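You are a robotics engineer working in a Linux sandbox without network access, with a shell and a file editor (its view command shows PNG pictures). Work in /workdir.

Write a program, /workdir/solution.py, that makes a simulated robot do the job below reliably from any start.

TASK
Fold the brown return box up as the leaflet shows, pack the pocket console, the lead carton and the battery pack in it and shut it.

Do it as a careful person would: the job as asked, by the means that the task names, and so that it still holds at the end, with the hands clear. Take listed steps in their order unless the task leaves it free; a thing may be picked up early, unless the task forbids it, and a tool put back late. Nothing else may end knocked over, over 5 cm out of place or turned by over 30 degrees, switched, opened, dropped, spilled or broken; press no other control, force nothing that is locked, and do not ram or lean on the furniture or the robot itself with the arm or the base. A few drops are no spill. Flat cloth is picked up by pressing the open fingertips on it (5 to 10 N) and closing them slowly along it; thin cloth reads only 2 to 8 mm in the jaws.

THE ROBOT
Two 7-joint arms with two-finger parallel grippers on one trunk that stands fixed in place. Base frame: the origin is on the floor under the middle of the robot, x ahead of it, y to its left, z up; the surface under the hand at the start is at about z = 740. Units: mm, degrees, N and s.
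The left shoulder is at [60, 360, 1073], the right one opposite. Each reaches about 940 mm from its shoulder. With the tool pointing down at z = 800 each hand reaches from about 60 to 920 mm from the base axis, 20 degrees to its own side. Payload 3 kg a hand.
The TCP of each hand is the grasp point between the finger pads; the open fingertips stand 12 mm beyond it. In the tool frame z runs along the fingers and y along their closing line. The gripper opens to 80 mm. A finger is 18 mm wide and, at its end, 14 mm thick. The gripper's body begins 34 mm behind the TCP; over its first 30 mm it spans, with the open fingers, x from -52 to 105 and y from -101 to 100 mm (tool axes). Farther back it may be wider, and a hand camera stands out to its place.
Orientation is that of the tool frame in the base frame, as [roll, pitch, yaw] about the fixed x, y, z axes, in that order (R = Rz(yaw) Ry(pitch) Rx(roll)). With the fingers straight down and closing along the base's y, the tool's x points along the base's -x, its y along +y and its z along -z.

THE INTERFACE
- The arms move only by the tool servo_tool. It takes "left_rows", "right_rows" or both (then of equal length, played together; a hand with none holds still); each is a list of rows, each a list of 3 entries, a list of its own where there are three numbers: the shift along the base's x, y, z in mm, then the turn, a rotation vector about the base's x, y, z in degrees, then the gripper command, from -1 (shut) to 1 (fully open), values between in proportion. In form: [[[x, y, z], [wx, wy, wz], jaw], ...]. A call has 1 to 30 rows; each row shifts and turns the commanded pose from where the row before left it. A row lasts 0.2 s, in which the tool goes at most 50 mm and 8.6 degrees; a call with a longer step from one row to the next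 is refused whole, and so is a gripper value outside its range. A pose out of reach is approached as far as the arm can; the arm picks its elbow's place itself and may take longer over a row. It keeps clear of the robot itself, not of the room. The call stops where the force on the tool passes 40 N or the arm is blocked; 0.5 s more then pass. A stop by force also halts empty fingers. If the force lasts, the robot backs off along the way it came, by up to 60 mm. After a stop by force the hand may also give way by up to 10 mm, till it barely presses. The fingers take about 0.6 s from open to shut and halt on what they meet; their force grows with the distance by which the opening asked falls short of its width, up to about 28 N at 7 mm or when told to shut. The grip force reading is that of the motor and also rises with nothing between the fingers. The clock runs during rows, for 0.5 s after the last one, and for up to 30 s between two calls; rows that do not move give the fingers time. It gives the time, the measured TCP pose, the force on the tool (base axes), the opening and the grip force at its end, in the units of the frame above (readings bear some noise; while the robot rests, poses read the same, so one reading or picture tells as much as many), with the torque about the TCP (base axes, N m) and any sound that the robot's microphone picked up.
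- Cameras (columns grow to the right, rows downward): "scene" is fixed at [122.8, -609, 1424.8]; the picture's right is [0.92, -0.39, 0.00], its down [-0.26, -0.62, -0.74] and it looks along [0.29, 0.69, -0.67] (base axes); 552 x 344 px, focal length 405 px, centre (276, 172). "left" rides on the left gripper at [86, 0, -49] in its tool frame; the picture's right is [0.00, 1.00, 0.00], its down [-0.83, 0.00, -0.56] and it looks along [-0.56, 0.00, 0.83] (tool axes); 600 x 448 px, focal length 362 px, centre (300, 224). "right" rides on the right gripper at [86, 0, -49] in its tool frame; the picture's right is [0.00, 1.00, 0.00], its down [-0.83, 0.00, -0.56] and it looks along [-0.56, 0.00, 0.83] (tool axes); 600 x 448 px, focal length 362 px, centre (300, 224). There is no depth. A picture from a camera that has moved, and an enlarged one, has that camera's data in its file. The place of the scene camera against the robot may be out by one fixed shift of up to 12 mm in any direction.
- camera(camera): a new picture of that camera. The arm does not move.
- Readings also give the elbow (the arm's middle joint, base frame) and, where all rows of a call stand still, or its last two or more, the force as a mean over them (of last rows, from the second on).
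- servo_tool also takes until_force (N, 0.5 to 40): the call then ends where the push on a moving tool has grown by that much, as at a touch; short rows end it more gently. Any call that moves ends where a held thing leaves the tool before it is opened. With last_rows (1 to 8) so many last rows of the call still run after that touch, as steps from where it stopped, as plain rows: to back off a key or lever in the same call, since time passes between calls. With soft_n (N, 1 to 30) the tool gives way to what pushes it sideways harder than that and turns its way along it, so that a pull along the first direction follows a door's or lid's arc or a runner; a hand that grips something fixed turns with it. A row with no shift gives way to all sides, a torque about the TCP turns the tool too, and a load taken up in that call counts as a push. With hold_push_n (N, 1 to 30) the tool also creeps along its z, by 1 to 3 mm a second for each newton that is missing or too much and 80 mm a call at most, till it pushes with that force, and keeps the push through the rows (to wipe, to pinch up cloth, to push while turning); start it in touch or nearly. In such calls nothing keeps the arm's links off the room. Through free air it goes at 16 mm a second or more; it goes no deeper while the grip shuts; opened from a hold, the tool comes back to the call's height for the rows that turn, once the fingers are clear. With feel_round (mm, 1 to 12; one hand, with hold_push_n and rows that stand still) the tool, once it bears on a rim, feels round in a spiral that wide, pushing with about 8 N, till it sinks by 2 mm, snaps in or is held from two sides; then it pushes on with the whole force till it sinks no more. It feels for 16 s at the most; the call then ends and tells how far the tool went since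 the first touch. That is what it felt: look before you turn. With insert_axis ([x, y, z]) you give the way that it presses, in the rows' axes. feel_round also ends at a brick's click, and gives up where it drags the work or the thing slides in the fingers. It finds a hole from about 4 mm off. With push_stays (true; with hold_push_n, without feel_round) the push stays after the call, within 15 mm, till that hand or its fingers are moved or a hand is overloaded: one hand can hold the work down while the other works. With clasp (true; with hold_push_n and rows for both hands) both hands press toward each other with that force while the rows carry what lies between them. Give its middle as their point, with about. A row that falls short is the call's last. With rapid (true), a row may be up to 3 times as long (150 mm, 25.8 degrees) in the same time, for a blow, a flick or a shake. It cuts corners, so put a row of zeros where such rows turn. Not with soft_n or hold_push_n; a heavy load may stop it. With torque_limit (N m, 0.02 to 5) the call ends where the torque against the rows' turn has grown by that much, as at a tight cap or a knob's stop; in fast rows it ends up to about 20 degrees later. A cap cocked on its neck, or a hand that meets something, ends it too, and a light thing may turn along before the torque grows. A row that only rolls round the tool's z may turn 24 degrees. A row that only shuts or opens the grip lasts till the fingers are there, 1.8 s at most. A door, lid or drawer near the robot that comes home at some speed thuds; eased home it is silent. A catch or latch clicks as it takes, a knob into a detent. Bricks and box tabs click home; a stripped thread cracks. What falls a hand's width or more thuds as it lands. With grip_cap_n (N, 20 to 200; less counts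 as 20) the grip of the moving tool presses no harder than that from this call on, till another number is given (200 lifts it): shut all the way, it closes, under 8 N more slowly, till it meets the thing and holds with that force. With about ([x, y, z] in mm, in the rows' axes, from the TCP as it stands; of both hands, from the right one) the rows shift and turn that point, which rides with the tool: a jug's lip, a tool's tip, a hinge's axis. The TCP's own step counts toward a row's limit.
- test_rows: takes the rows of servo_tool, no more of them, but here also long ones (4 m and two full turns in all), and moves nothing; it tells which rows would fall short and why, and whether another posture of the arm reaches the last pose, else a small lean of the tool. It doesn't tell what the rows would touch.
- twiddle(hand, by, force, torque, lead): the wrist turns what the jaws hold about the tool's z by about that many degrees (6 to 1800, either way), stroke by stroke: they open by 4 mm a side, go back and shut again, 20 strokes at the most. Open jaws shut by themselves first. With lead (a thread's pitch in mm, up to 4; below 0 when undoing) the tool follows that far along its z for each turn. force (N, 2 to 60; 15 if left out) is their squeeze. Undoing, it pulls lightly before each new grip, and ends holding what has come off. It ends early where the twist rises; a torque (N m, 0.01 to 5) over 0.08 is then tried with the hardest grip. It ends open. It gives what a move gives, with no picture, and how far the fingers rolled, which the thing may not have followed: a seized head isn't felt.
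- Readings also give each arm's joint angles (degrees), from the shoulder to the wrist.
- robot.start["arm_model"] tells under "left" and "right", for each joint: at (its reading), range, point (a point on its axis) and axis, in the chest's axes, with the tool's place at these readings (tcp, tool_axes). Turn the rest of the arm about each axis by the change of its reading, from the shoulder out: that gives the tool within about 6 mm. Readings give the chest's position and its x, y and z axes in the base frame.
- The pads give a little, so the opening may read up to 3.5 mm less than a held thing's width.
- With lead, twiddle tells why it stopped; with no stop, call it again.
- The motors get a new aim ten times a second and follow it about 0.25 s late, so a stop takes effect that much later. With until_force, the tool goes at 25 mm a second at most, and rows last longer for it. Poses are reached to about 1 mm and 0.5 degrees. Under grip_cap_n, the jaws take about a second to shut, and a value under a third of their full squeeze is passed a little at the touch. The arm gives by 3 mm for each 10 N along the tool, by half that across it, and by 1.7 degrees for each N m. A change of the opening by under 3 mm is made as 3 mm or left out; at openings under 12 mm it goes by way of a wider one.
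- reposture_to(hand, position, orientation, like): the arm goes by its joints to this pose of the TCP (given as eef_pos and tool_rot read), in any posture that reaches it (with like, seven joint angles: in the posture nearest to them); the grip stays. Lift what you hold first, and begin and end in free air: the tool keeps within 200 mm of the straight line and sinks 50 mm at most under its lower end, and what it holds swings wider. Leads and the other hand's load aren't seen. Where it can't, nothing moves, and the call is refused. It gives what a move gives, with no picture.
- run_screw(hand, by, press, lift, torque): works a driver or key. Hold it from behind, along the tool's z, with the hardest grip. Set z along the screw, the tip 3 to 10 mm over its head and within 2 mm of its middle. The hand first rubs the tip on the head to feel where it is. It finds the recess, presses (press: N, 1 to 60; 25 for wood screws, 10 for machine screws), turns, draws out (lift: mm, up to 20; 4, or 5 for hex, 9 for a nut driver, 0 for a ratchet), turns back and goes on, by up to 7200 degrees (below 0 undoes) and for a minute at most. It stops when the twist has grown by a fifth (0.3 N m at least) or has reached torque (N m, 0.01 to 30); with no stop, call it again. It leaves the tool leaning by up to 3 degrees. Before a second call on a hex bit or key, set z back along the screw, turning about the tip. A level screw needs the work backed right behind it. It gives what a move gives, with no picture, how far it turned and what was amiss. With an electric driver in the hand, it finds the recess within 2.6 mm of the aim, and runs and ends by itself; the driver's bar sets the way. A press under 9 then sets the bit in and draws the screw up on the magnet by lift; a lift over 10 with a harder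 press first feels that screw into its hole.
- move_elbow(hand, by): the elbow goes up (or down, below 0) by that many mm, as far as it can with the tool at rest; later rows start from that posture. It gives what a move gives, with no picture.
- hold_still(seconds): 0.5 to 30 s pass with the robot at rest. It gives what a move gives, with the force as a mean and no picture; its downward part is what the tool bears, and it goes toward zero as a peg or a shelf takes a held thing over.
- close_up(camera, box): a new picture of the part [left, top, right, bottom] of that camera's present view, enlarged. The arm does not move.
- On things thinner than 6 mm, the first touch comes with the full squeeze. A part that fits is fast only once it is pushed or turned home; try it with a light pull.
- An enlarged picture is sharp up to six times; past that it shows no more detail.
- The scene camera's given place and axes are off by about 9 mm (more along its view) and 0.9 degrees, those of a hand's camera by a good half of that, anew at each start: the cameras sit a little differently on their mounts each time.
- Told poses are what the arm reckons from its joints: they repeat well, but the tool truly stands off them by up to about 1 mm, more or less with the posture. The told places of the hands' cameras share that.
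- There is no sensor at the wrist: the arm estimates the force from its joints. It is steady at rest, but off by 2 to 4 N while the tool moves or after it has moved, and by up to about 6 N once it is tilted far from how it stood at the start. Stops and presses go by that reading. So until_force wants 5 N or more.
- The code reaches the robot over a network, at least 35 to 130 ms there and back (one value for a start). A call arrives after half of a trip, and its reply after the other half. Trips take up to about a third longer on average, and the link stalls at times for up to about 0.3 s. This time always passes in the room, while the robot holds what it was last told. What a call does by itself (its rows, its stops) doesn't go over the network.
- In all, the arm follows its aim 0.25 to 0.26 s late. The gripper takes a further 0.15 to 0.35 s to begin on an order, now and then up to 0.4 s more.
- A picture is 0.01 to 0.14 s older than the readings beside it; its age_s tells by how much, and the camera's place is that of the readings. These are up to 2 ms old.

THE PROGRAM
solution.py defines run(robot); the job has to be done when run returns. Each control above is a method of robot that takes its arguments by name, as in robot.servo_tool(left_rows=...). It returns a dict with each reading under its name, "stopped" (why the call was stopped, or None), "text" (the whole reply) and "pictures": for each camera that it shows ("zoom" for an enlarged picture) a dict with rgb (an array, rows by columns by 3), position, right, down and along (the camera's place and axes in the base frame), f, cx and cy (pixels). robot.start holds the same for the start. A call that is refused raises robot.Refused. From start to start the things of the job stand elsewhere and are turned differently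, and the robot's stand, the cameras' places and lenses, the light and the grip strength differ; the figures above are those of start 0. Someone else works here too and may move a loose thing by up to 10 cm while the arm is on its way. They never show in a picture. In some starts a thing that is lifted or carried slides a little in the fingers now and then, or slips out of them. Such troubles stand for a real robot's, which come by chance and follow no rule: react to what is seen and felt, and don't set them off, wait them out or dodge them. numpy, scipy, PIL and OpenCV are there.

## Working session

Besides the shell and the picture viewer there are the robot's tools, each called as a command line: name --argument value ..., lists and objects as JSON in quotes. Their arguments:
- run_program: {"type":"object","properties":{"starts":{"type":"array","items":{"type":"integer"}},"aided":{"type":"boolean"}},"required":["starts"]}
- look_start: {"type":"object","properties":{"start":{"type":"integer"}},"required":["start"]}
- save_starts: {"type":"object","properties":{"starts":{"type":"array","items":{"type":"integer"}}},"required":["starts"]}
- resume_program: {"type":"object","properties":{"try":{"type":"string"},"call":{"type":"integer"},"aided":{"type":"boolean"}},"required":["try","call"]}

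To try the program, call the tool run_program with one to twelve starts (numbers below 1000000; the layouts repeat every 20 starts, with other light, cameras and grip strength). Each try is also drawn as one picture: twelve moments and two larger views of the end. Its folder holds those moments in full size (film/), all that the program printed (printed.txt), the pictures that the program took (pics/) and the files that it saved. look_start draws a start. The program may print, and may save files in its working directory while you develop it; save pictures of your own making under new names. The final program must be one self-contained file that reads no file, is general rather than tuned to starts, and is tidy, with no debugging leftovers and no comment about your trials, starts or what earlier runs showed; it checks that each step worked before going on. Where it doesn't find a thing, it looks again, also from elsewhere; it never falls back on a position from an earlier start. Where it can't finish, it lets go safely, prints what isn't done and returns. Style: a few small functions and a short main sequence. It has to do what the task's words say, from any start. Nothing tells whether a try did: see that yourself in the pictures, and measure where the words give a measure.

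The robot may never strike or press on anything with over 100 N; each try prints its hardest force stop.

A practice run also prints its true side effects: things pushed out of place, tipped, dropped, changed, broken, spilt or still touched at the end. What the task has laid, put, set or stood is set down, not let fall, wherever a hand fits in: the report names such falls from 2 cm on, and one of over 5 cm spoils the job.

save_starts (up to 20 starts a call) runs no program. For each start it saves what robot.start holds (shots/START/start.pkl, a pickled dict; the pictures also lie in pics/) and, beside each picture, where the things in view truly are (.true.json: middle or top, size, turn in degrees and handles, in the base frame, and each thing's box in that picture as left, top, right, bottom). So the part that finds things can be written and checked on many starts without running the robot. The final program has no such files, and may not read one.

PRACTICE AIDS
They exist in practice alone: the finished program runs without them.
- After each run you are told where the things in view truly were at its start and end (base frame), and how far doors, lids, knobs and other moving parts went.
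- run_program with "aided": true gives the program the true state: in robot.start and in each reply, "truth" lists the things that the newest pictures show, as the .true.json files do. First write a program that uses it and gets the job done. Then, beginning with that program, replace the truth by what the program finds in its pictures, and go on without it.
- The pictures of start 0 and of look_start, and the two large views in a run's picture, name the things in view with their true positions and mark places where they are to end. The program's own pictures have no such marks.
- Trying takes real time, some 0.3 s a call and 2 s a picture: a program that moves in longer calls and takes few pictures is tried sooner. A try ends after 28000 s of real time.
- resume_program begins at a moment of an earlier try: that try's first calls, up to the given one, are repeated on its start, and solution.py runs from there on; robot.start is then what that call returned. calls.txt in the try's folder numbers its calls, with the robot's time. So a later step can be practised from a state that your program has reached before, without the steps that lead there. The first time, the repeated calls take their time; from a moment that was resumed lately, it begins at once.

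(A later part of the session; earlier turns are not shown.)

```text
truly, at the end (base frame, mm): brown return box middle [567.0, 226.0, 741.0], turned 12.0 degrees; pocket console middle [650.0, -214.0, 757.0], turned 83.0 degrees; brown return box inside top [566.0, 228.0, 743.0], turned 12.0 degrees; lead carton middle [561.0, -198.0, 758.0], turned 76.0 degrees; battery pack middle [477.0, -184.0, 756.0], turned 86.0 degrees; brown return box left side middle [447.0, 202.0, 741.0], turned to 0.0 degrees (shut 90.0, open 0.0); brown return box left front ear middle [468.0, 101.0, 741.0], turned to -0.0 degrees (shut 90.0, open 0.0); brown return box left back ear middle [427.0, 301.0, 741.0], turned to 0.0 degrees (shut 90.0, open 0.0); order board middle [571.0, -200.0, 744.0], turned 80.0 degrees; brown return box front wall middle [587.0, 126.0, 741.0], turned to -0.0 degrees (shut 90.0, open 0.0); brown return box back wall middle [546.0, 326.0, 741.0], turned to -0.0 degrees (shut 90.0, open 0.0); brown return box wall top middle [593.0, 97.0, 741.0], turned to -0.0 degrees (shut 90.0, open 0.0); brown return box inner wall middle [599.0, 70.0, 741.0], turned to -0.0 degrees (shut 90.0, open 0.0); brown return box left lid wing middle [417.0, 402.0, 741.0], turned to 0.0 degrees (shut 90.0, open 0.0); brown return box lid middle [527.0, 421.0, 741.0], turned to 0.0 degrees (shut 90.0, open 0.0); brown return box right side middle [686.0, 250.0, 741.0], turned to 0.0 degrees (shut 90.0, open 0.0)
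truly, parts that move: brown return box back wall turns from 90 (shut) to 0 (open) degrees: -0 at the start, -0 to -0 on the way, -0 at the end; brown return box right back ear turns from 90 (shut) to 0 (open) degrees: 0 at the start, 0 to 0 on the way, 0 at the end; brown return box lid turns from 90 (shut) to 0 (open) degrees: 0 at the start, 0 to 0 on the way, 0 at the end; brown return box right lid wing turns from 90 (shut) to 0 (open) degrees: 0 at the start, 0 to 0 on the way, 0 at the end; brown return box right side turns from 90 (shut) to 0 (open) degrees: 0 at the start, 0 to 0 on the way, 0 at the end; brown return box left back ear turns from 90 (shut) to 0 (open) degrees: 0 at the start, 0 to 0 on the way, 0 at the end; brown return box left lid wing turns from 90 (shut) to 0 (open) degrees: 0 at the start, 0 to 0 on the way, 0 at the end; brown return box left side turns from 90 (shut) to 0 (open) degrees: 0 at the start, 0 to 0 on the way, 0 at the end
Traceback (most recent call last):
  File "solution.py", line 14, in run
    for h in HANDS: snap(h,'survey')
                    ~~~~^^^^^^^^^^^^
  File "solution.py", line 9, in snap
    r=robot.camera(camera=h); a.now=r; note(r); shots.append(dict(tag=tag,hand=h,pic=r['pictures'][h],tool=tuple(a.measured(h))))
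                                                                                                                 ~~~~~~~~~~^^^
  File "/workdir/prog.py", line 129, in measured
    R = Rotation.from_euler("xyz", self.now[hand + "_tool_rot"], degrees=True).as_matrix()
                                   ~~~~~~~~^^^^^^^^^^^^^^^^^^^^
KeyError: 'left_tool_rot'

start 8: the program crashed; ended at 2 s after 2 calls; force stops 0; side effects: none; picture: runs/050_start8/film.png
truly, at the start (base frame, mm): brown return box middle [416.0, 185.0, 741.0], turned 17.0 degrees; pocket console middle [580.0, -197.0, 757.0], turned 12.0 degrees; brown return box inside top [415.0, 186.0, 743.0], turned 17.0 degrees; lead carton middle [565.0, -109.0, 758.0], turned 5.0 degrees; battery pack middle [551.0, -25.0, 756.0], turned 15.0 degrees; brown return box right side middle [533.0, 220.0, 741.0], turned to 0.0 degrees (shut 90.0, open 0.0); brown return box right back ear middle [503.0, 318.0, 741.0], turned to 0.0 degrees (shut 90.0, open 0.0); brown return box right front ear middle [562.0, 122.0, 741.0], turned to -0.0 degrees (shut 90.0, open 0.0); order board middle [567.0, -119.0, 744.0], turned 9.0 degrees; brown return box back wall middle [386.0, 283.0, 741.0], turned to -0.0 degrees (shut 90.0, open 0.0); brown return box front wall middle [446.0, 87.0, 741.0], turned to -0.0 degrees (shut 90.0, open 0.0); brown return box right lid wing middle [463.0, 411.0, 741.0], turned to 0.0 degrees (shut 90.0, open 0.0); brown return box wall top middle [454.0, 59.0, 741.0], turned to -0.0 degrees (shut 90.0, open 0.0); yellow cloth middle [749.0, -213.0, 766.0], its own corners [[750.0, -231.0, 741.0], [741.0, -108.0, 741.0], [727.0, -293.0, 755.0], [770.0, -327.0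, 741.0]], 20% lying open; box leaflet middle [840.0, 252.0, 873.0], turned -76.0 degrees; brown return box inner wall middle [462.0, 32.0, 741.0], turned to -0.0 degrees (shut 90.0, open 0.0)
truly, at the end (base frame, mm): brown return box middle [416.0, 185.0, 741.0], turned 17.0 degrees; pocket console middle [580.0, -197.0, 757.0], turned 12.0 degrees; brown return box inside top [415.0, 186.0, 743.0], turned 17.0 degrees; lead carton middle [565.0, -109.0, 758.0], turned 5.0 degrees; battery pack middle [551.0, -25.0, 756.0], turned 15.0 degrees; brown return box right side middle [533.0, 220.0, 741.0], turned to 0.0 degrees (shut 90.0, open 0.0); brown return box back wall middle [386.0, 283.0, 741.0], turned to -0.0 degrees (shut 90.0, open 0.0); brown return box front wall middle [446.0, 87.0, 741.0], turned to -0.0 degrees (shut 90.0, open 0.0); brown return box right back ear middle [503.0, 318.0, 741.0], turned to 0.0 degrees (shut 90.0, open 0.0); brown return box right front ear middle [562.0, 122.0, 741.0], turned to -0.0 degrees (shut 90.0, open 0.0); brown return box wall top middle [454.0, 59.0, 741.0], turned to -0.0 degrees (shut 90.0, open 0.0); order board middle [567.0, -119.0, 744.0], turned 9.0 degrees; brown return box left side middle [299.0, 149.0, 741.0], turned to 0.0 degrees (shut 90.0, open 0.0); brown return box inner wall middle [462.0, 32.0, 741.0], turned to -0.0 degrees (shut 90.0, open 0.0); brown return box left back ear middle [269.0, 247.0, 741.0], turned to 0.0 degrees (shut 90.0, open 0.0); brown return box left front ear middle [329.0, 51.0, 741.0], turned to -0.0 degrees (shut 90.0, open 0.0)
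truly, parts that move: brown return box right side turns from 90 (shut) to 0 (open) degrees: 0 at the start, 0 to 0 on the way, 0 at the end; brown return box right back ear turns from 90 (shut) to 0 (open) degrees: 0 at the start, 0 to 0 on the way, 0 at the end; brown return box right front ear turns from 90 (shut) to 0 (open) degrees: -0 at the start, -0 to -0 on the way, -0 at the end; brown return box back wall turns from 90 (shut) to 0 (open) degrees: -0 at the start, -0 to -0 on the way, -0 at the end; brown return box front wall turns from 90 (shut) to 0 (open) degrees: -0 at the start, -0 to -0 on the way, -0 at the end; brown return box right lid wing turns from 90 (shut) to 0 (open) degrees: 0 at the start, 0 to 0 on the way, 0 at the end; brown return box wall top turns from 90 (shut) to 0 (open) degrees: -0 at the start, -0 to -0 on the way, -0 at the end; brown return box inner wall turns from 90 (shut) to 0 (open) degrees: -0 at the start, -0 to -0 on the way, -0 at the end
Traceback (most recent call last):
  File "solution.py", line 14, in run
    for h in HANDS: snap(h,'survey')
                    ~~~~^^^^^^^^^^^^
  File "solution.py", line 9, in snap
    r=robot.camera(camera=h); a.now=r; note(r); shots.append(dict(tag=tag,hand=h,pic=r['pictures'][h],tool=tuple(a.measured(h))))
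                                                                                                                 ~~~~~~~~~~^^^
  File "/workdir/prog.py", line 129, in measured
    R = Rotation.from_euler("xyz", self.now[hand + "_tool_rot"], degrees=True).as_matrix()
                                   ~~~~~~~~^^^^^^^^^^^^^^^^^^^^
KeyError: 'left_tool_rot'

start 9: the program crashed; ended at 2 s after 2 calls; force stops 0; side effects: none; picture: runs/050_start9/film.png
truly, at the start (base frame, mm): brown return box middle [436.0, 158.0, 741.0], turned 14.0 degrees; pocket console middle [562.0, -94.0, 757.0], turned 165.0 degrees; brown return box inside top [435.0, 160.0, 743.0], turned 14.0 degrees; lead carton middle [534.0, -179.0, 758.0], turned 158.0 degrees; battery pack middle [507.0, -260.0, 756.0], turned 168.0 degrees; yellow cloth middle [799.0, -264.0, 766.0], its own corners [[800.0, -282.0, 741.0], [791.0, -158.0, 741.0], [777.0, -343.0, 755.0], [820.0, -377.0, 741.0]], 20% lying open; order board middle [537.0, -170.0, 744.0], turned 162.0 degrees; red power lead middle [626.0, -474.0, 743.0]; red power plug middle [740.0, -450.0, 746.0], turned -90.0 degrees; brown return box right side middle [554.0, 188.0, 741.0], turned to -0.0 degrees (shut 90.0, open 0.0); red power plug middle [740.0, -498.0, 746.0], turned -90.0 degrees; brown return box right back ear middle [529.0, 287.0, 741.0], turned to 0.0 degrees (shut 90.0, open 0.0); brown return box back wall middle [411.0, 257.0, 741.0], turned to -0.0 degrees (shut 90.0, open 0.0); brown return box right front ear middle [579.0, 89.0, 741.0], turned to -0.0 degrees (shut 90.0, open 0.0); brown return box front wall middle [461.0, 59.0, 741.0], turned to -0.0 degrees (shut 90.0, open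 0.0); brown return box wall top middle [468.0, 31.0, 741.0], turned to -0.0 degrees (shut 90.0, open 0.0)
truly, at the end (base frame, mm): brown return box middle [436.0, 158.0, 741.0], turned 14.0 degrees; pocket console middle [562.0, -94.0, 757.0], turned 165.0 degrees; brown return box inside top [435.0, 160.0, 743.0], turned 14.0 degrees; lead carton middle [534.0, -179.0, 758.0], turned 158.0 degrees; battery pack middle [507.0, -260.0, 756.0], turned 168.0 degrees; brown return box back wall middle [411.0, 257.0, 741.0], turned to -0.0 degrees (shut 90.0, open 0.0); order board middle [537.0, -170.0, 744.0], turned 162.0 degrees; brown return box right side middle [554.0, 188.0, 741.0], turned to -0.0 degrees (shut 90.0, open 0.0); brown return box right back ear middle [529.0, 287.0, 741.0], turned to 0.0 degrees (shut 90.0, open 0.0); brown return box front wall middle [461.0, 59.0, 741.0], turned to -0.0 degrees (shut 90.0, open 0.0); brown return box left side middle [317.0, 128.0, 741.0], turned to -0.0 degrees (shut 90.0, open 0.0); brown return box left back ear middle [292.0, 227.0, 741.0], turned to 0.0 degrees (shut 90.0, open 0.0); brown return box lid middle [387.0, 351.0, 741.0], turned to -0.0 degrees (shut 90.0, open 0.0); brown return box wall top middle [468.0, 31.0, 741.0], turned to -0.0 degrees (shut 90.0, open 0.0); brown return box right front ear middle [579.0, 89.0, 741.0], turned to -0.0 degrees (shut 90.0, open 0.0); brown return box right lid wing middle [494.0, 382.0, 741.0], turned to 0.0 degrees (shut 90.0, open 0.0)
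truly, parts that move: brown return box right side turns from 90 (shut) to 0 (open) degrees: -0 at the start, -0 to -0 on the way, -0 at the end; brown return box right back ear turns from 90 (shut) to 0 (open) degrees: 0 at the start, 0 to 0 on the way, 0 at the end; brown return box back wall turns from 90 (shut) to 0 (open) degrees: -0 at the start, -0 to -0 on the way, -0 at the end; brown return box right front ear turns from 90 (shut) to 0 (open) degrees: -0 at the start, -0 to -0 on the way, -0 at the end; brown return box front wall turns from 90 (shut) to 0 (open) degrees: -0 at the start, -0 to -0 on the way, -0 at the end; brown return box wall top turns from 90 (shut) to 0 (open) degrees: -0 at the start, -0 to -0 on the way, -0 at the end; brown return box left side turns from 90 (shut) to 0 (open) degrees: -0 at the start, -0 to -0 on the way, -0 at the end; brown return box left back ear turns from 90 (shut) to 0 (open) degrees: 0 at the start, 0 to 0 on the way, 0 at the end
Traceback (most recent call last):
  File "solution.py", line 14, in run
    for h in HANDS: snap(h,'survey')
                    ~~~~^^^^^^^^^^^^
  File "solution.py", line 9, in snap
    r=robot.camera(camera=h); a.now=r; note(r); shots.append(dict(tag=tag,hand=h,pic=r['pictures'][h],tool=tuple(a.measured(h))))
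                                                                                                                 ~~~~~~~~~~^^^
  File "/workdir/prog.py", line 129, in measured
    R = Rotation.from_euler("xyz", self.now[hand + "_tool_rot"], degrees=True).as_matrix()
                                   ~~~~~~~~^^^^^^^^^^^^^^^^^^^^
KeyError: 'left_tool_rot'
```

```bash
cd /workdir; ls runs | tail -10; cat runs/05*/printed.txt | head -40
```

```text
050_start0
050_start1
050_start2
050_start3
050_start4
050_start5
050_start6
050_start7
050_start8
050_start9
Traceback (most recent call last):
  File "solution.py", line 14, in run
    for h in HANDS: snap(h,'survey')
                    ~~~~^^^^^^^^^^^^
  File "solution.py", line 9, in snap
    r=robot.camera(camera=h); a.now=r; note(r); shots.append(dict(tag=tag,hand=h,pic=r['pictures'][h],tool=tuple(a.measured(h))))
                                                                                                                 ~~~~~~~~~~^^^
  File "/workdir/prog.py", line 129, in measured
    R = Rotation.from_euler("xyz", self.now[hand + "_tool_rot"], degrees=True).as_matrix()
                                   ~~~~~~~~^^^^^^^^^^^^^^^^^^^^
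KeyError: 'left_tool_rot'
Traceback (most recent call last):
  File "solution.py", line 14, in run
    for h in HANDS: snap(h,'survey')
                    ~~~~^^^^^^^^^^^^
  File "solution.py", line 9, in snap
    r=robot.camera(camera=h); a.now=r; note(r); shots.append(dict(tag=tag,hand=h,pic=r['pictures'][h],tool=tuple(a.measured(h))))
                                                                                                                 ~~~~~~~~~~^^^
  File "/workdir/prog.py", line 129, in measured
    R = Rotation.from_euler("xyz", self.now[hand + "_tool_rot"], degrees=True).as_matrix()
                                   ~~~~~~~~^^^^^^^^^^^^^^^^^^^^
KeyError: 'left_tool_rot'
Traceback (most recent call last):
  File "solution.py", line 14, in run
    for h in HANDS: snap(h,'survey')
                    ~~~~^^^^^^^^^^^^
  File "solution.py", line 9, in snap
    r=robot.camera(camera=h); a.now=r; note(r); shots.append(dict(tag=tag,hand=h,pic=r['pictures'][h],tool=tuple(a.measured(h))))
```

```bash
cd /workdir && ls && cat build.sh && cat src/a_geometry.py && cat src/b_arms.py && cat solution.py
```

```text
__pycache__
build.sh
dev.py
l
l2
pics
pm
prog.py
runs
shots
solution.py
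src
start0
tmp
#!/bin/bash
cd /workdir && cat src/[a-z]_*.py > prog.py
"""Folds the brown return box, packs the console, the carton and the battery in it and shuts it.

Lengths are in mm, angles in degrees. The box frame has its origin on the table under the middle of
the base: u runs along the front wall, away from the robot, v towards the lid and z up.
"""
from collections import namedtuple

import cv2
import numpy as np
from scipy import ndimage, optimize
from scipy.spatial.transform import Rotation

TABLE = 740.0
HANDS = ("left", "right")
Pose = namedtuple("Pose", "p R gap")


class Trouble(Exception):
    """A step did not work."""


# ---------------------------------------------------------------- geometry

def unit(angle):
    return np.array([np.cos(np.radians(angle)), np.sin(np.radians(angle))])


def turn(vector):
    return cv2.Rodrigues(np.radians(np.asarray(vector, float)))[0]


def turn_between(start, end):
    return Rotation.from_matrix(end @ start.T).as_rotvec(degrees=True)


def wrap(angle, period=360):
    return (angle + period / 2) % period - period / 2


def tool(heading=180, lean=0, roll=0):
    """Fingers down, camera towards heading; the hand leans away from the camera and rolls sideways."""
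    return turn([0, 0, heading]) @ turn([roll, 0, 0]) @ turn([0, -lean, 0]) @ np.diag([1.0, -1, -1])


def put(point, R, gap, part=(0, 0, 12)):
    """The pose that brings a part of the hand (in tool axes; the fingertips' middle) to a point."""
    return Pose(np.asarray(point, float) - R @ np.asarray(part, float), R, gap)


def shifted(pose, by=(0, 0, 0), gap=None):
    return Pose(pose.p + by, pose.R, pose.gap if gap is None else gap)


def to_base(place, points):
    """Points of a frame on the table at place (x, y, yaw), in the base frame."""
    return np.asarray(points, float) @ turn([0, 0, place[2]]).T + [place[0], place[1], TABLE]


def to_frame(place, points):
    return (np.asarray(points, float) - [place[0], place[1], TABLE]) @ turn([0, 0, place[2]])


def block(xs, ys, zs):
    return np.array([[(x, y, z) for x, y in ((xs[0], ys[0]), (xs[1], ys[0]), (xs[1], ys[1]), (xs[0], ys[1]))]
                     for z in zs], float)


# ---------------------------------------------------------------- the box

def strip(half, v0, v1):
    return [(-half, v0), (half, v0), (half, v1), (-half, v1)]


def make_panels():
    """Name -> (parent, a point of the crease, its axis, outline on the flat blank)."""
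    panels = {
        "base": (None, (0, 0), (1, 0), strip(96.5, -76.5, 76.5)),
        "front": ("base", (0, -76.5), (-1, 0), strip(98, -76.5, -127.5)),
        "top": ("front", (0, -127.5), (-1, 0), strip(98, -127.5, -134.5)),
        "inner": ("top", (0, -134.5), (-1, 0), strip(94, -134.5, -183)),
        "back": ("base", (0, 76.5), (1, 0), strip(96.5, 76.5, 127.5)),
        "lid": ("back", (0, 127.5), (1, 0), strip(92, 127.5, 270.5)),
        "flap": ("lid", (0, 270.5), (1, 0), [(-87, 270.5), (87, 270.5), (87, 298), (77, 313.5), (-77, 313.5), (-87, 298)]),
    }
    for name, s in (("near", -1), ("far", 1)):
        def mirrored(points, t=1):
            return [(s * u, t * v) for u, v in points]
        panels[name + " tab"] = ("inner", (0, -183), (-1, 0), mirrored([(35, -183), (72, -183), (72, -185.5), (35, -185.5)]))
        panels[name + " side"] = ("base", (s * 96.5, 0), (0, -s), mirrored([(96.5, -73), (148, -73), (148, 73), (96.5, 73)]))
        panels[name + " wing"] = ("lid", (s * 91.5, 0), (0, -s), mirrored(
            [(91.5, 133), (103.5, 136), (116.5, 147.5), (127.5, 164.5), (136.5, 180.5), (136.5, 249), (125, 262), (91.5, 262)]))
        for end, t in (("front", -1), ("back", 1)):
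            panels[f"{name} {end} ear"] = (name + " side", (0, t * 73), (t, 0), mirrored(
                [(99, 73), (146, 73), (146, 113), (137.5, 131), (99, 131)], t))
    return panels


PANELS = make_panels()
PLACE = ("x", "y", "yaw")


def place_of(state):
    return np.array([state[key] for key in PLACE])


def box_solids(state):
    """Both faces of every panel in the base frame, for a state of place and crease angles."""
    frames, solids = {None: (np.eye(3), np.zeros(3))}, []
    for name, (parent, point, axis, outline) in PANELS.items():
        R, shift = frames[parent]
        own, pivot = turn(np.array([*axis, 0]) * state.get(name, 0)), np.array([*point, 1.5])
        frames[name] = R, shift = R @ own, R @ (pivot - own @ pivot) + shift
        faces = np.array([[(u, v, z) for u, v in outline] for z in (0, 3)])
        solids.append(to_base(place_of(state), faces @ R.T + shift))
    return solids


# ---------------------------------------------------------------- the arms

class Arms:
    """Moves the hands through poses that are given in a frame on the table (self.place)."""

    def __init__(self, robot):
        self.robot, self.now, self.heard = robot, robot.start, ""
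        self.place = np.zeros(3)
        self.aim = {hand: self.measured(hand) for hand in HANDS}

    def measured(self, hand):
        R = Rotation.from_euler("xyz", self.now[hand + "_tool_rot"], degrees=True).as_matrix()
        return Pose(np.array(self.now[hand + "_eef_pos"], float), R, self.opening(hand))

    def opening(self, hand):
        return self.now[hand + "_opening"]

    def local(self, pose):
        return Pose(to_frame(self.place, pose.p), turn([0, 0, -self.place[2]]) @ pose.R, pose.gap)

    def world(self, pose):
        return Pose(to_base(self.place, pose.p), turn([0, 0, self.place[2]]) @ pose.R, pose.gap)

    def at(self, hand):
        return self.local(self.measured(hand))

    def aimed(self, hand):
        return self.local(self.aim[hand])

    def force(self, hand):
        return np.array(self.now[hand + "_force"]) @ turn([0, 0, self.place[2]])

    def note(self, reply):
        self.now = reply
        self.heard += str(reply.get("heard") or "")

    def resync(self, hand):
        self.aim[hand] = self.measured(hand)._replace(gap=self.aim[hand].gap)

    def steps(self, hand, path, mm, deg):
        """The path, cut into base frame poses that lie a row apart."""
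        last, poses = self.aim[hand], []
        for goal in map(self.world, path):
            shift, spin = goal.p - last.p, turn_between(last.R, goal.R)
            count = int(max(np.linalg.norm(shift) / mm, np.linalg.norm(spin) / deg)) + 1
            poses += [Pose(last.p + shift * k, turn(spin * k) @ last.R, goal.gap) for k in np.arange(1, count + 1) / count]
            last = goal
        return poses

    def rows(self, hand, poses):
        rows = []
        for pose in poses:
            last, self.aim[hand] = self.aim[hand], pose
            rows.append([(pose.p - last.p).tolist(), turn_between(last.R, pose.R).tolist(),
                         float(np.clip(pose.gap / 40 - 1, -1, 1))])
        return rows

    def move(self, mm=40, deg=8, left=(), right=(), **options):
        """Plays the hands' paths together. False if a touch that was asked for ended them."""
        paths = {hand: self.steps(hand, path, mm, deg) for hand, path in zip(HANDS, (left, right)) if len(path)}
        count = max(map(len, paths.values()))
        paths = {hand: poses + poses[-1:] * (count - len(poses)) for hand, poses in paths.items()}
        for first in range(0, count, 30):
            rows = {hand + "_rows": self.rows(hand, poses[first:first + 30]) for hand, poses in paths.items()}
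            self.note(self.robot.servo_tool(**rows, **options))
            if self.now["stopped"]:
                for hand in HANDS:
                    self.resync(hand)
                if "until_force" in options:
                    return False
                raise Trouble(f"a move was stopped: {self.now['stopped']}")
            for hand in paths:
                if f"{hand} hand out of reach" in self.now["text"]:
                    self.resync(hand)
                    raise Trouble(f"the {hand} hand fell short")
        return True

    def go(self, hand, *path, **options):
        return self.move(**{hand: path}, **options)

    def wait(self, seconds):
        self.note(self.robot.hold_still(seconds=seconds))


import sys,pickle; sys.path.insert(0,'/workdir')
from prog import *
def run(robot):
    a=Arms(robot); shots=[]; T={}
    def note(r):
        for t in r.get('truth',[]): T[t['name']]=t
    note(robot.start)
    def snap(h,tag):
        r=robot.camera(camera=h); a.now=r; note(r); shots.append(dict(tag=tag,hand=h,pic=r['pictures'][h],tool=tuple(a.measured(h))))
    for h in HANDS: shots.append(dict(tag='start',hand=h,pic=robot.start['pictures'][h],tool=tuple(a.measured(h))))
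    for lean,x in ((28,450),(0,500)):
        P={h:[Pose(np.array([x,y,330.]),tool(180,lean),0)]*3 for h,y in (('left',200),('right',-220))}
        a.move(**P)
        for h in HANDS: snap(h,'survey')
    b=T['brown return box']; a.place=np.array([*b['centre'][:2],b['yaw']])
    def view(target,heading,tilt,dist):
        R=tool(heading,34-tilt); return put(np.array(target)-dist*R@[-.56,0,.83],R,0,(86,0,-49))
    if b['centre'][0]<530 and b['centre'][1]<200:
        for h,o,v,V in (('left','right',-400,((110,25,40),(180,10,60),(235,20,40))),('right','left',400,((150,15,0),(205,20,30),(270,25,0)))):
            a.go(o,Pose(np.array([0,v,330.]),tool(),0))
            for heading,tilt,tv in V:
                try: a.go(h,*[view((0,tv,0),heading,tilt,370)]*3)
                except Trouble as e: print(h,heading,e,a.now['text'][-600:])
                snap(h,'calib')
    pickle.dump((shots,T),open('shots.pkl','wb'))
```

```bash
cd /workdir && cat dev.py && nproc && free -g
```

```text
"""Development helpers (not part of the final program)."""
import numpy as np, time
from scipy.spatial.transform import Rotation as Rot
np.set_printoptions(precision=1, suppress=True, linewidth=200)
def rot(ax,a): return Rot.from_euler(ax,a,degrees=True).as_matrix()
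def Rx(a): return rot('x',a)
def Ry(a): return rot('y',a)
def Rz(a): return rot('z',a)
def R_of(rpy): return Rot.from_euler('xyz', rpy, degrees=True).as_matrix()
def rv(R): return Rot.from_matrix(R).as_rotvec(degrees=True)
DOWN=np.diag([-1.,1,-1])
SHORT={'left side':'sL','right side':'sR','left front ear':'efL','right front ear':'efR','left back ear':'ebL','right back ear':'ebR','front wall':'fw','wall top':'wt','inner wall':'iw','back wall':'bw','lid':'lid','left lid wing':'wL','right lid wing':'wR','lid flap':'fl'}
def log(*a):
    with open('log.txt','a') as f: print(*a,file=f)
class Bot:
    def __init__(s,robot):
        s.r=robot; s.st=robot.start; s.jaw={h:np.clip(s.st[h+'_opening']/40-1,-1,1) for h in('left','right')}
        s.T={}; s.note(s.st); s.t0=time.time(); s.cmd={h:s.pose(h) for h in ('left','right')}; s.n=0
    def note(s,st):
        s.seen=set()
        for t in st.get('truth',[]): s.T[t['name']]=t; s.seen.add(t['name'])
    def pose(s,h): return np.array(s.st[h+'_eef_pos']),R_of(s.st[h+'_tool_rot'])
    def frame(s):
        b=s.T['brown return box']; s.c=np.array([*b['centre'][:2],740.]); s.B=Rz(b['yaw'])
    def W(s,p): return s.c+s.B@np.array(p,float)
    def L(s,p): return s.B.T@(np.array(p)-s.c)
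    def angles(s):
        b=s.T['brown return box']
        return ' '.join(f"{v}={s.T['brown return box '+k]['now']:.0f}" for k,v in SHORT.items() if 'brown return box '+k in s.seen and abs(s.T['brown return box '+k]['now'])>.5)+f" | {b['centre']} y{b['yaw']} t{b['tilt']}"
    def call(s,**kw):
        s.st=s.r.servo_tool(**kw); s.note(s.st); s.n+=1
        for h in ('left','right'):
            if h+'_rows' in kw:
                p,R=s.cmd[h]
                for d,w,j in kw[h+'_rows']: p=p+np.array(d); R=Rot.from_rotvec(w,degrees=True).as_matrix()@R
                s.cmd[h]=s.pose(h) if s.st['stopped'] else (p,R)
                e=np.linalg.norm(s.cmd[h][0]-s.pose(h)[0])
                if e>12: log('  OFF',h,s.B.T@(s.pose(h)[0]-s.cmd[h][0]),s.st['text']); raise SystemExit
        for l in s.st['text'].split('\n'):
            if not l.startswith(('left','right','chest','time_s','stops so far')) and 'as much as was asked' not in l: log('  TXT',l[:200])
        if s.st['stopped'] and 'until_force' not in kw:
            s.show('STOPPED'); s.cmd={h:s.pose(h) for h in s.cmd}
            if 'held thing' not in str(s.st['stopped']): raise SystemExit
        return s.st
    def hold(s,t=0.5): s.n+=1; s.st=s.r.hold_still(seconds=t); s.note(s.st)
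    def pic(s,cam):
        s.n+=1; r=s.r.camera(camera=cam); s.note(r); return r['pictures'][cam]
    def rows(s,h,pts,mm,deg):
        p0,R0=s.cmd[h]; out=[]
        for pt in pts:
            p,R=np.array(pt[0],float),pt[1]
            if len(pt)>2: s.jaw[h]=pt[2]
            d=p-p0; w=rv(R@R0.T); n=int(max(np.linalg.norm(d)/mm,np.linalg.norm(w)/deg))+1
            out+=[[list(d/n),list(w/n),float(s.jaw[h])]]*n; p0,R0=p,R
        return out
    def go(s,h,pts,mm=30,deg=6,**kw):
        rows=s.rows(h,pts,mm,deg)
        for i in range(0,len(rows),30):
            if s.call(**{h+'_rows':rows[i:i+30]},**kw)['stopped']: return False
        return True
    def gob(s,h,pts,**kw): return s.go(h,[(s.W(p[0]),s.B@p[1],*p[2:]) for p in pts],**kw)
    def show(s,tag='',hs=('left','right')):
        log(f"#{s.n} {tag} t={s.st['time_s']:.1f}",*[f"{h[0]}:{s.L(s.pose(h)[0])} F{s.B.T@np.array(s.st[h+'_force'])} o{s.st[h+'_opening']}" for h in hs],s.angles())

def cs(a): return np.cos(np.radians(a)),np.sin(np.radians(a))
def tool(cam,lean=0,roll=0):
    """camera side points to heading cam (deg, box frame); hand leans away from it; roll about that heading"""
    return Rz(cam)@Rx(roll)@Ry(-lean)@np.diag([1.,-1,-1])
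def TP(tip,R,off=(-9,0,12),jaw=None):
    p=np.array(tip,float)-R@np.array(off,float)
    return (p,R) if jaw is None else (p,R,jaw)
def both(b,paths,mm=30,deg=6,**kw):
    """paths: hand -> equally long lists of (p,R[,jaw]) in the box frame"""
    cur=dict(b.cmd); rows={h:[] for h in paths}
    for k in range(len(next(iter(paths.values())))):
        seg={}
        for h,P in paths.items():
            p,R=b.W(P[k][0]),b.B@P[k][1]
            if len(P[k])>2: b.jaw[h]=P[k][2]
            seg[h]=(p-cur[h][0],rv(R@cur[h][1].T)); cur[h]=(p,R)
        n=max(int(max(np.linalg.norm(d)/mm,np.linalg.norm(w)/deg))+1 for d,w in seg.values())
        for h,(d,w) in seg.items(): rows[h]+=[[list(d/n),list(w/n),float(b.jaw[h])]]*n
    n=len(next(iter(rows.values())))
    for i in range(0,n,30): b.call(**{h+'_rows':r[i:i+30] for h,r in rows.items()},**kw)
def touch(b,h,depth=15):
    p,R=b.cmd[h]; b.go(h,[(p-[0,0,depth],R)],mm=2,until_force=5)
    q=b.pose(h)[0]; b.cmd[h]=(np.array([p[0],p[1],q[2]]),R)
def press(b,h,d=7): p,R=b.cmd[h]; b.go(h,[(p-[0,0,d],R)],mm=2)
def joints(b): log('   J',b.st['left_joint angles'],b.st['right_joint angles'])

def mv(b,mm=30,deg=6,kw={},**paths):
    """hands move together along their own waypoint lists (box frame)"""
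    rows={h:b.rows(h,[(b.W(p[0]),b.B@p[1],*p[2:]) for p in P],mm,deg) for h,P in paths.items()}
    n=max(map(len,rows.values()))
    for h in rows: rows[h]+=[[[0,0,0],[0,0,0],float(b.jaw[h])]]*(n-len(rows[h]))
    for i in range(0,n,30):
        if b.call(**{h+'_rows':r[i:i+30] for h,r in rows.items()},**kw)['stopped']: return False
    return True
def here(b,h,dz=0,jaw=None):
    p,R=b.cmd[h]; o=(b.L(p)+[0,0,dz],b.B.T@R)
    return o if jaw is None else (*o,jaw)
def pin(b,h,u,v,R,jaw=1,z=3,d=7,up=60):
    mv(b,**{h:[TP((u,v,z+up),R,jaw=jaw),TP((u,v,z+3),R)]}); mv(b,mm=2,**{h:[TP((u,v,z-d),R)]})
def unpin(b,h,up=70): mv(b,mm=20,**{h:[here(b,h,up)]})
class Fold:
    def __init__(s,at,out,L,R,gap=0):
        s.at=np.array([*at,0.]); s.e=np.array([*cs(out),0.]); s.L=L; s.R=R
        s.off=np.array([-9,-np.sign(R[:,1]@s.e)*(14+gap/2),12]); s.jaw=gap/40-1
        if abs(R[:,1]@s.e)<.5: s.off=np.array([-9*np.sign(R[:,0]@s.e),0,12])
    def pad(s):
        s.R=Rot.from_rotvec(np.cross([0,0,1],s.e)*2.5,degrees=True).as_matrix()@s.R; s.off[1]=np.sign(s.R[:,1]@s.e)*40; s.jaw=1; return s
    def P(s,r,z): return TP(s.at+s.e*r+[0,0,z],s.R,s.off,s.jaw)
    def edge(s,a,d): c,n=cs(a); return s.P((s.L-d)*c+1.3*n,1.5+(s.L-d)*n-1.3*c)
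    def tip(s,a):
        c,n=cs(a)
        if a<=90: return s.P(s.L*c+1.5*n,max(1,1.5+s.L*n-1.5*c-10))
        return s.P((s.L-10)*c+1.5*n,1.5+(s.L-10)*n-1.5*c)
    def arc(s,a,d): c,n=cs(a); return s.P((s.L-d)*c+1.5*n,1.5+(s.L-d)*n-1.5*c)
def F(b,h): return b.B.T@np.array(b.st[h+'_force'])
def lift(b,h,f,top=40,end=60,cam=None,want=6.5):
    mv(b,**{h:[f.P(f.L+9,60),f.P(f.L+9,5)]})
    mv(b,mm=3,**{h:[f.P(f.L+8,0),f.P(f.L+4,0)]}); f0=F(b,h)@f.e; d=3
    while d<13:
        mv(b,mm=3,**{h:[f.P(f.L-d,-.5)]})
        if F(b,h)@f.e-f0>want: break
        d+=2
    b.show(f'preload{d} {f0:.1f}')
    for a in range(10,top+1,10):
        mv(b,mm=2.5,**{h:[f.arc(a-5,d),f.arc(a,d)]})
        if cam: b.pic(cam)
        b.show(f'lifted{a}',[h])
    mv(b,mm=10,**{h:[f.P(f.L+8,f.L*cs(top)[1]-5),f.P(f.L+8,1)]})
    if cam: b.pic(cam)
    b.show('released',[h])
    mv(b,mm=5,**{h:[f.arc(a,7) for a in np.arange(1,end+2,10)]}); b.show('raised',[h])
def ear_pose(su,sv,a,jaw,dz=0,lean=2):
    c,n=cs(lean); out=np.array([su*c,0,-n]); up=np.array([su*n,0,c]); c,n=cs(a)
    d=c*np.array([0,sv,0])-n*out; x=su*d
    return np.array([su*96.5,sv*73,1.5])+up*(36.5+dz)+d*45,np.column_stack([x,np.cross(-up,x),-up]),jaw
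def ear(b,h,su,sv,peak=142,wait=4,cam='scene',a0=-12):
    E=lambda a,j,dz=0:ear_pose(su,sv,a,j,dz)
    mv(b,deg=8,**{h:[E(a0,0,50),E(a0,0)]})
    mv(b,**{h:[E(a0,-1)]})
    mv(b,deg=8,**{h:[E(a,-1) for a in np.linspace(a0,peak,11)]})
    if wait: b.hold(wait)
    mv(b,deg=8,**{h:[E(a,-1) for a in np.linspace(peak,86,5)]})
    mv(b,**{h:[E(86,-.4)]}); mv(b,**{h:[E(86,-.4,50)]}); b.pic(cam); b.show('rest',[h])
def roll_front(b,U=-15,pinned=False):
    H=tool(-90,45)
    def A(v,z,roll,w,u=U): return TP((u,v,z),tool(180,0,-roll),(0,w/2+14,12),w/40-1)
    def B(v,z,roll,w,u=U): return TP((u,v,z),tool(180,0,-roll),(0,-w/2,12),w/40-1)
    def arc(a,r,roll=0,w=36): c,n=cs(a); return A(-76.5-r*c,r*n,roll,w)
    mv(b,right=[A(-196,90,0,36),A(-196,5,0,36)],left=[TP((0,110,40),H,jaw=-.3),TP((0,62,6),H)])
    mv(b,mm=2,left=[TP((0,62,-4),H)]); b.pic('scene'); b.show('pinned'); f0=F(b,'right')[1]
    mv(b,mm=3,right=[A(-192,-1,0,36),A(-187,-1,0,36)]); b.show('low',['right']); d=4
    while d<13:
        mv(b,mm=3,right=[A(-183+d,-.5,0,36)]); b.show(f'preload{d}',['right'])
        if f0-F(b,'right')[1]>6: break
        d+=2
    mv(b,mm=3,right=[arc(a,106.5-d-r) for a,r in ((5,0),(10,1),(15,2),(20,3),(30,7))]); b.pic('scene'); b.show('lift',['right'])
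    mv(b,mm=10,right=[A(-192,35,0,36),A(-192,2,0,36)]); b.pic('scene'); b.show('rest',['right'])
    for P in [[arc(1,103),arc(10,100),arc(20,97)],[arc(30,92,5),arc(40,89,12),arc(55,86,20),arc(70,84,25)],[arc(85,83,28,50),arc(100,83,30,56)],[arc(112,83,32,56)],[arc(120,83,33,56)]]+[[p] for p in (B(-79,40,33,40),B(-78,35,24,38),B(-78,32,16,36),B(-78,28,8,34),B(-78,16,0,34),B(-78,16,0,22),B(-78,16,0,14))]:
        mv(b,mm=6,deg=3,right=P); b.pic('scene'); b.show('roll',['right'])
    mv(b,right=[(*B(-78,16,0,10)[:2],-1)]); b.pic('scene'); b.show('shut')
def chain(bw,lid,fl=None,s=143,r=20):
    """point on the outer face of the lid (s from its hinge) or of the flap (r from its hinge)"""
    p=np.array([76.5,1.5])+51*np.array(cs(bw))+s*np.array(cs(bw+lid)); a=bw+lid
    if fl is not None: a+=fl; p=p+r*np.array(cs(a))
    return p+1.5*np.array(cs(a-90))
def flap_pose(bw,lid,roll,jaw,r=30,u=0):
    p=np.array([76.5,1.5])+51*np.array(cs(bw))+143*np.array(cs(bw+lid))+r*np.array(cs(90-roll))
    return np.array([u,*p]),tool(180,0,roll),jaw
import itertools
PARTS={'body':((-22,22),(-102,102),(-100,-34)),'block':((-52,-22),(-30,30),(-90,-49)),'cam':((68,104),(-15,15),(-67,-31))}
CORN={k:np.array(list(itertools.product(*v)),float) for k,v in PARTS.items()}
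_mv=mv
def mv(b,mm=30,deg=6,kw={},**paths):
    for h,P in paths.items():
        for p in P:
            for k,c in CORN.items():
                z=(c@p[1].T)[:,2].min()+p[0][2]
                if z<6: log('LOW',h,k,z,p[0]); raise SystemExit
    return _mv(b,mm,deg,kw,**paths)
2
               total        used        free      shared  buff/cache   available
Mem:               3           0           3           0           0           3
Swap:              0           0           0
```

```bash
cd /workdir && sed -i 's/r=robot.camera(camera=h); a.now=r; note(r)/r=robot.camera(camera=h); note(r)/' solution.py && cat l l2 pm tmp/mont.py && cat tmp/ortho.py && ls runs | tail -5
```

```text
#!/bin/bash
d=$(ls -d /workdir/runs/* | tail -1); echo $d; cut -c1-${1:-220} $d/log.txt
#!/bin/bash
./l ${1:-260} | sed -E 's/ (sL|sR|ef.|eb.|fw|wt|iw)=[-0-9]+//g'
#!/bin/bash
# montage of the last N pictures of the newest run
d=$(ls -d /workdir/runs/* | tail -1); python3 /workdir/tmp/mont.py /workdir/tmp/m.png ${2:-2} ${3:-1} $(ls $d/pics/*.png | tail -${1:-4})
import sys
from PIL import Image, ImageDraw
out=sys.argv[1]; cols=int(sys.argv[2]); scale=float(sys.argv[3]); files=sys.argv[4:]
ims=[]
for f in files:
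    rot=f.startswith('r:')
    f=f[2:] if rot else f
    im=Image.open(f).convert('RGB')
    if rot: im=im.rotate(180)
    im=im.resize((int(im.width*scale),int(im.height*scale)),Image.LANCZOS)
    ImageDraw.Draw(im).text((3,3),f.split('/')[-1],fill=(255,255,0))
    ims.append(im)
w=max(i.width for i in ims); h=max(i.height for i in ims)
M=Image.new('RGB',(w*cols,h*((len(ims)+cols-1)//cols)))
for k,i in enumerate(ims): M.paste(i,((k%cols)*w,(k//cols)*h))
M.save(out)
import json,numpy as np,cv2,sys
def ortho(path,c,yaw,z,u0,u1,v0,v1,res):
    J=json.load(open(path+'.json')); im=cv2.imread(path+'.png')
    a=np.radians(yaw); U,V=np.meshgrid(np.arange(u0,u1,res),np.arange(v1,v0,-res))
    P=np.stack([c[0]+U*np.cos(a)-V*np.sin(a),c[1]+U*np.sin(a)+V*np.cos(a),np.full_like(U,z,dtype=float)],-1)-J['position']
    d=P@J['along']; x=P@J['right']/d*J['f']+J['cx']-.5; y=P@J['down']/d*J['f']+J['cy']-.5
    return cv2.remap(im,x.astype('f4'),y.astype('f4'),cv2.INTER_CUBIC)
if __name__=='__main__':
    P='runs/004_start0/pics/'
    o=ortho(P+'020_left',(416,124),-12.8,742.5,-170,170,-210,340,0.5)
    cv2.imwrite('tmp/o.png',np.hstack([o,ortho(P+'030_left',(416,124),-12.8,742.5,-170,170,-210,340,0.5)]))
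050_start5
050_start6
050_start7
050_start8
050_start9
```

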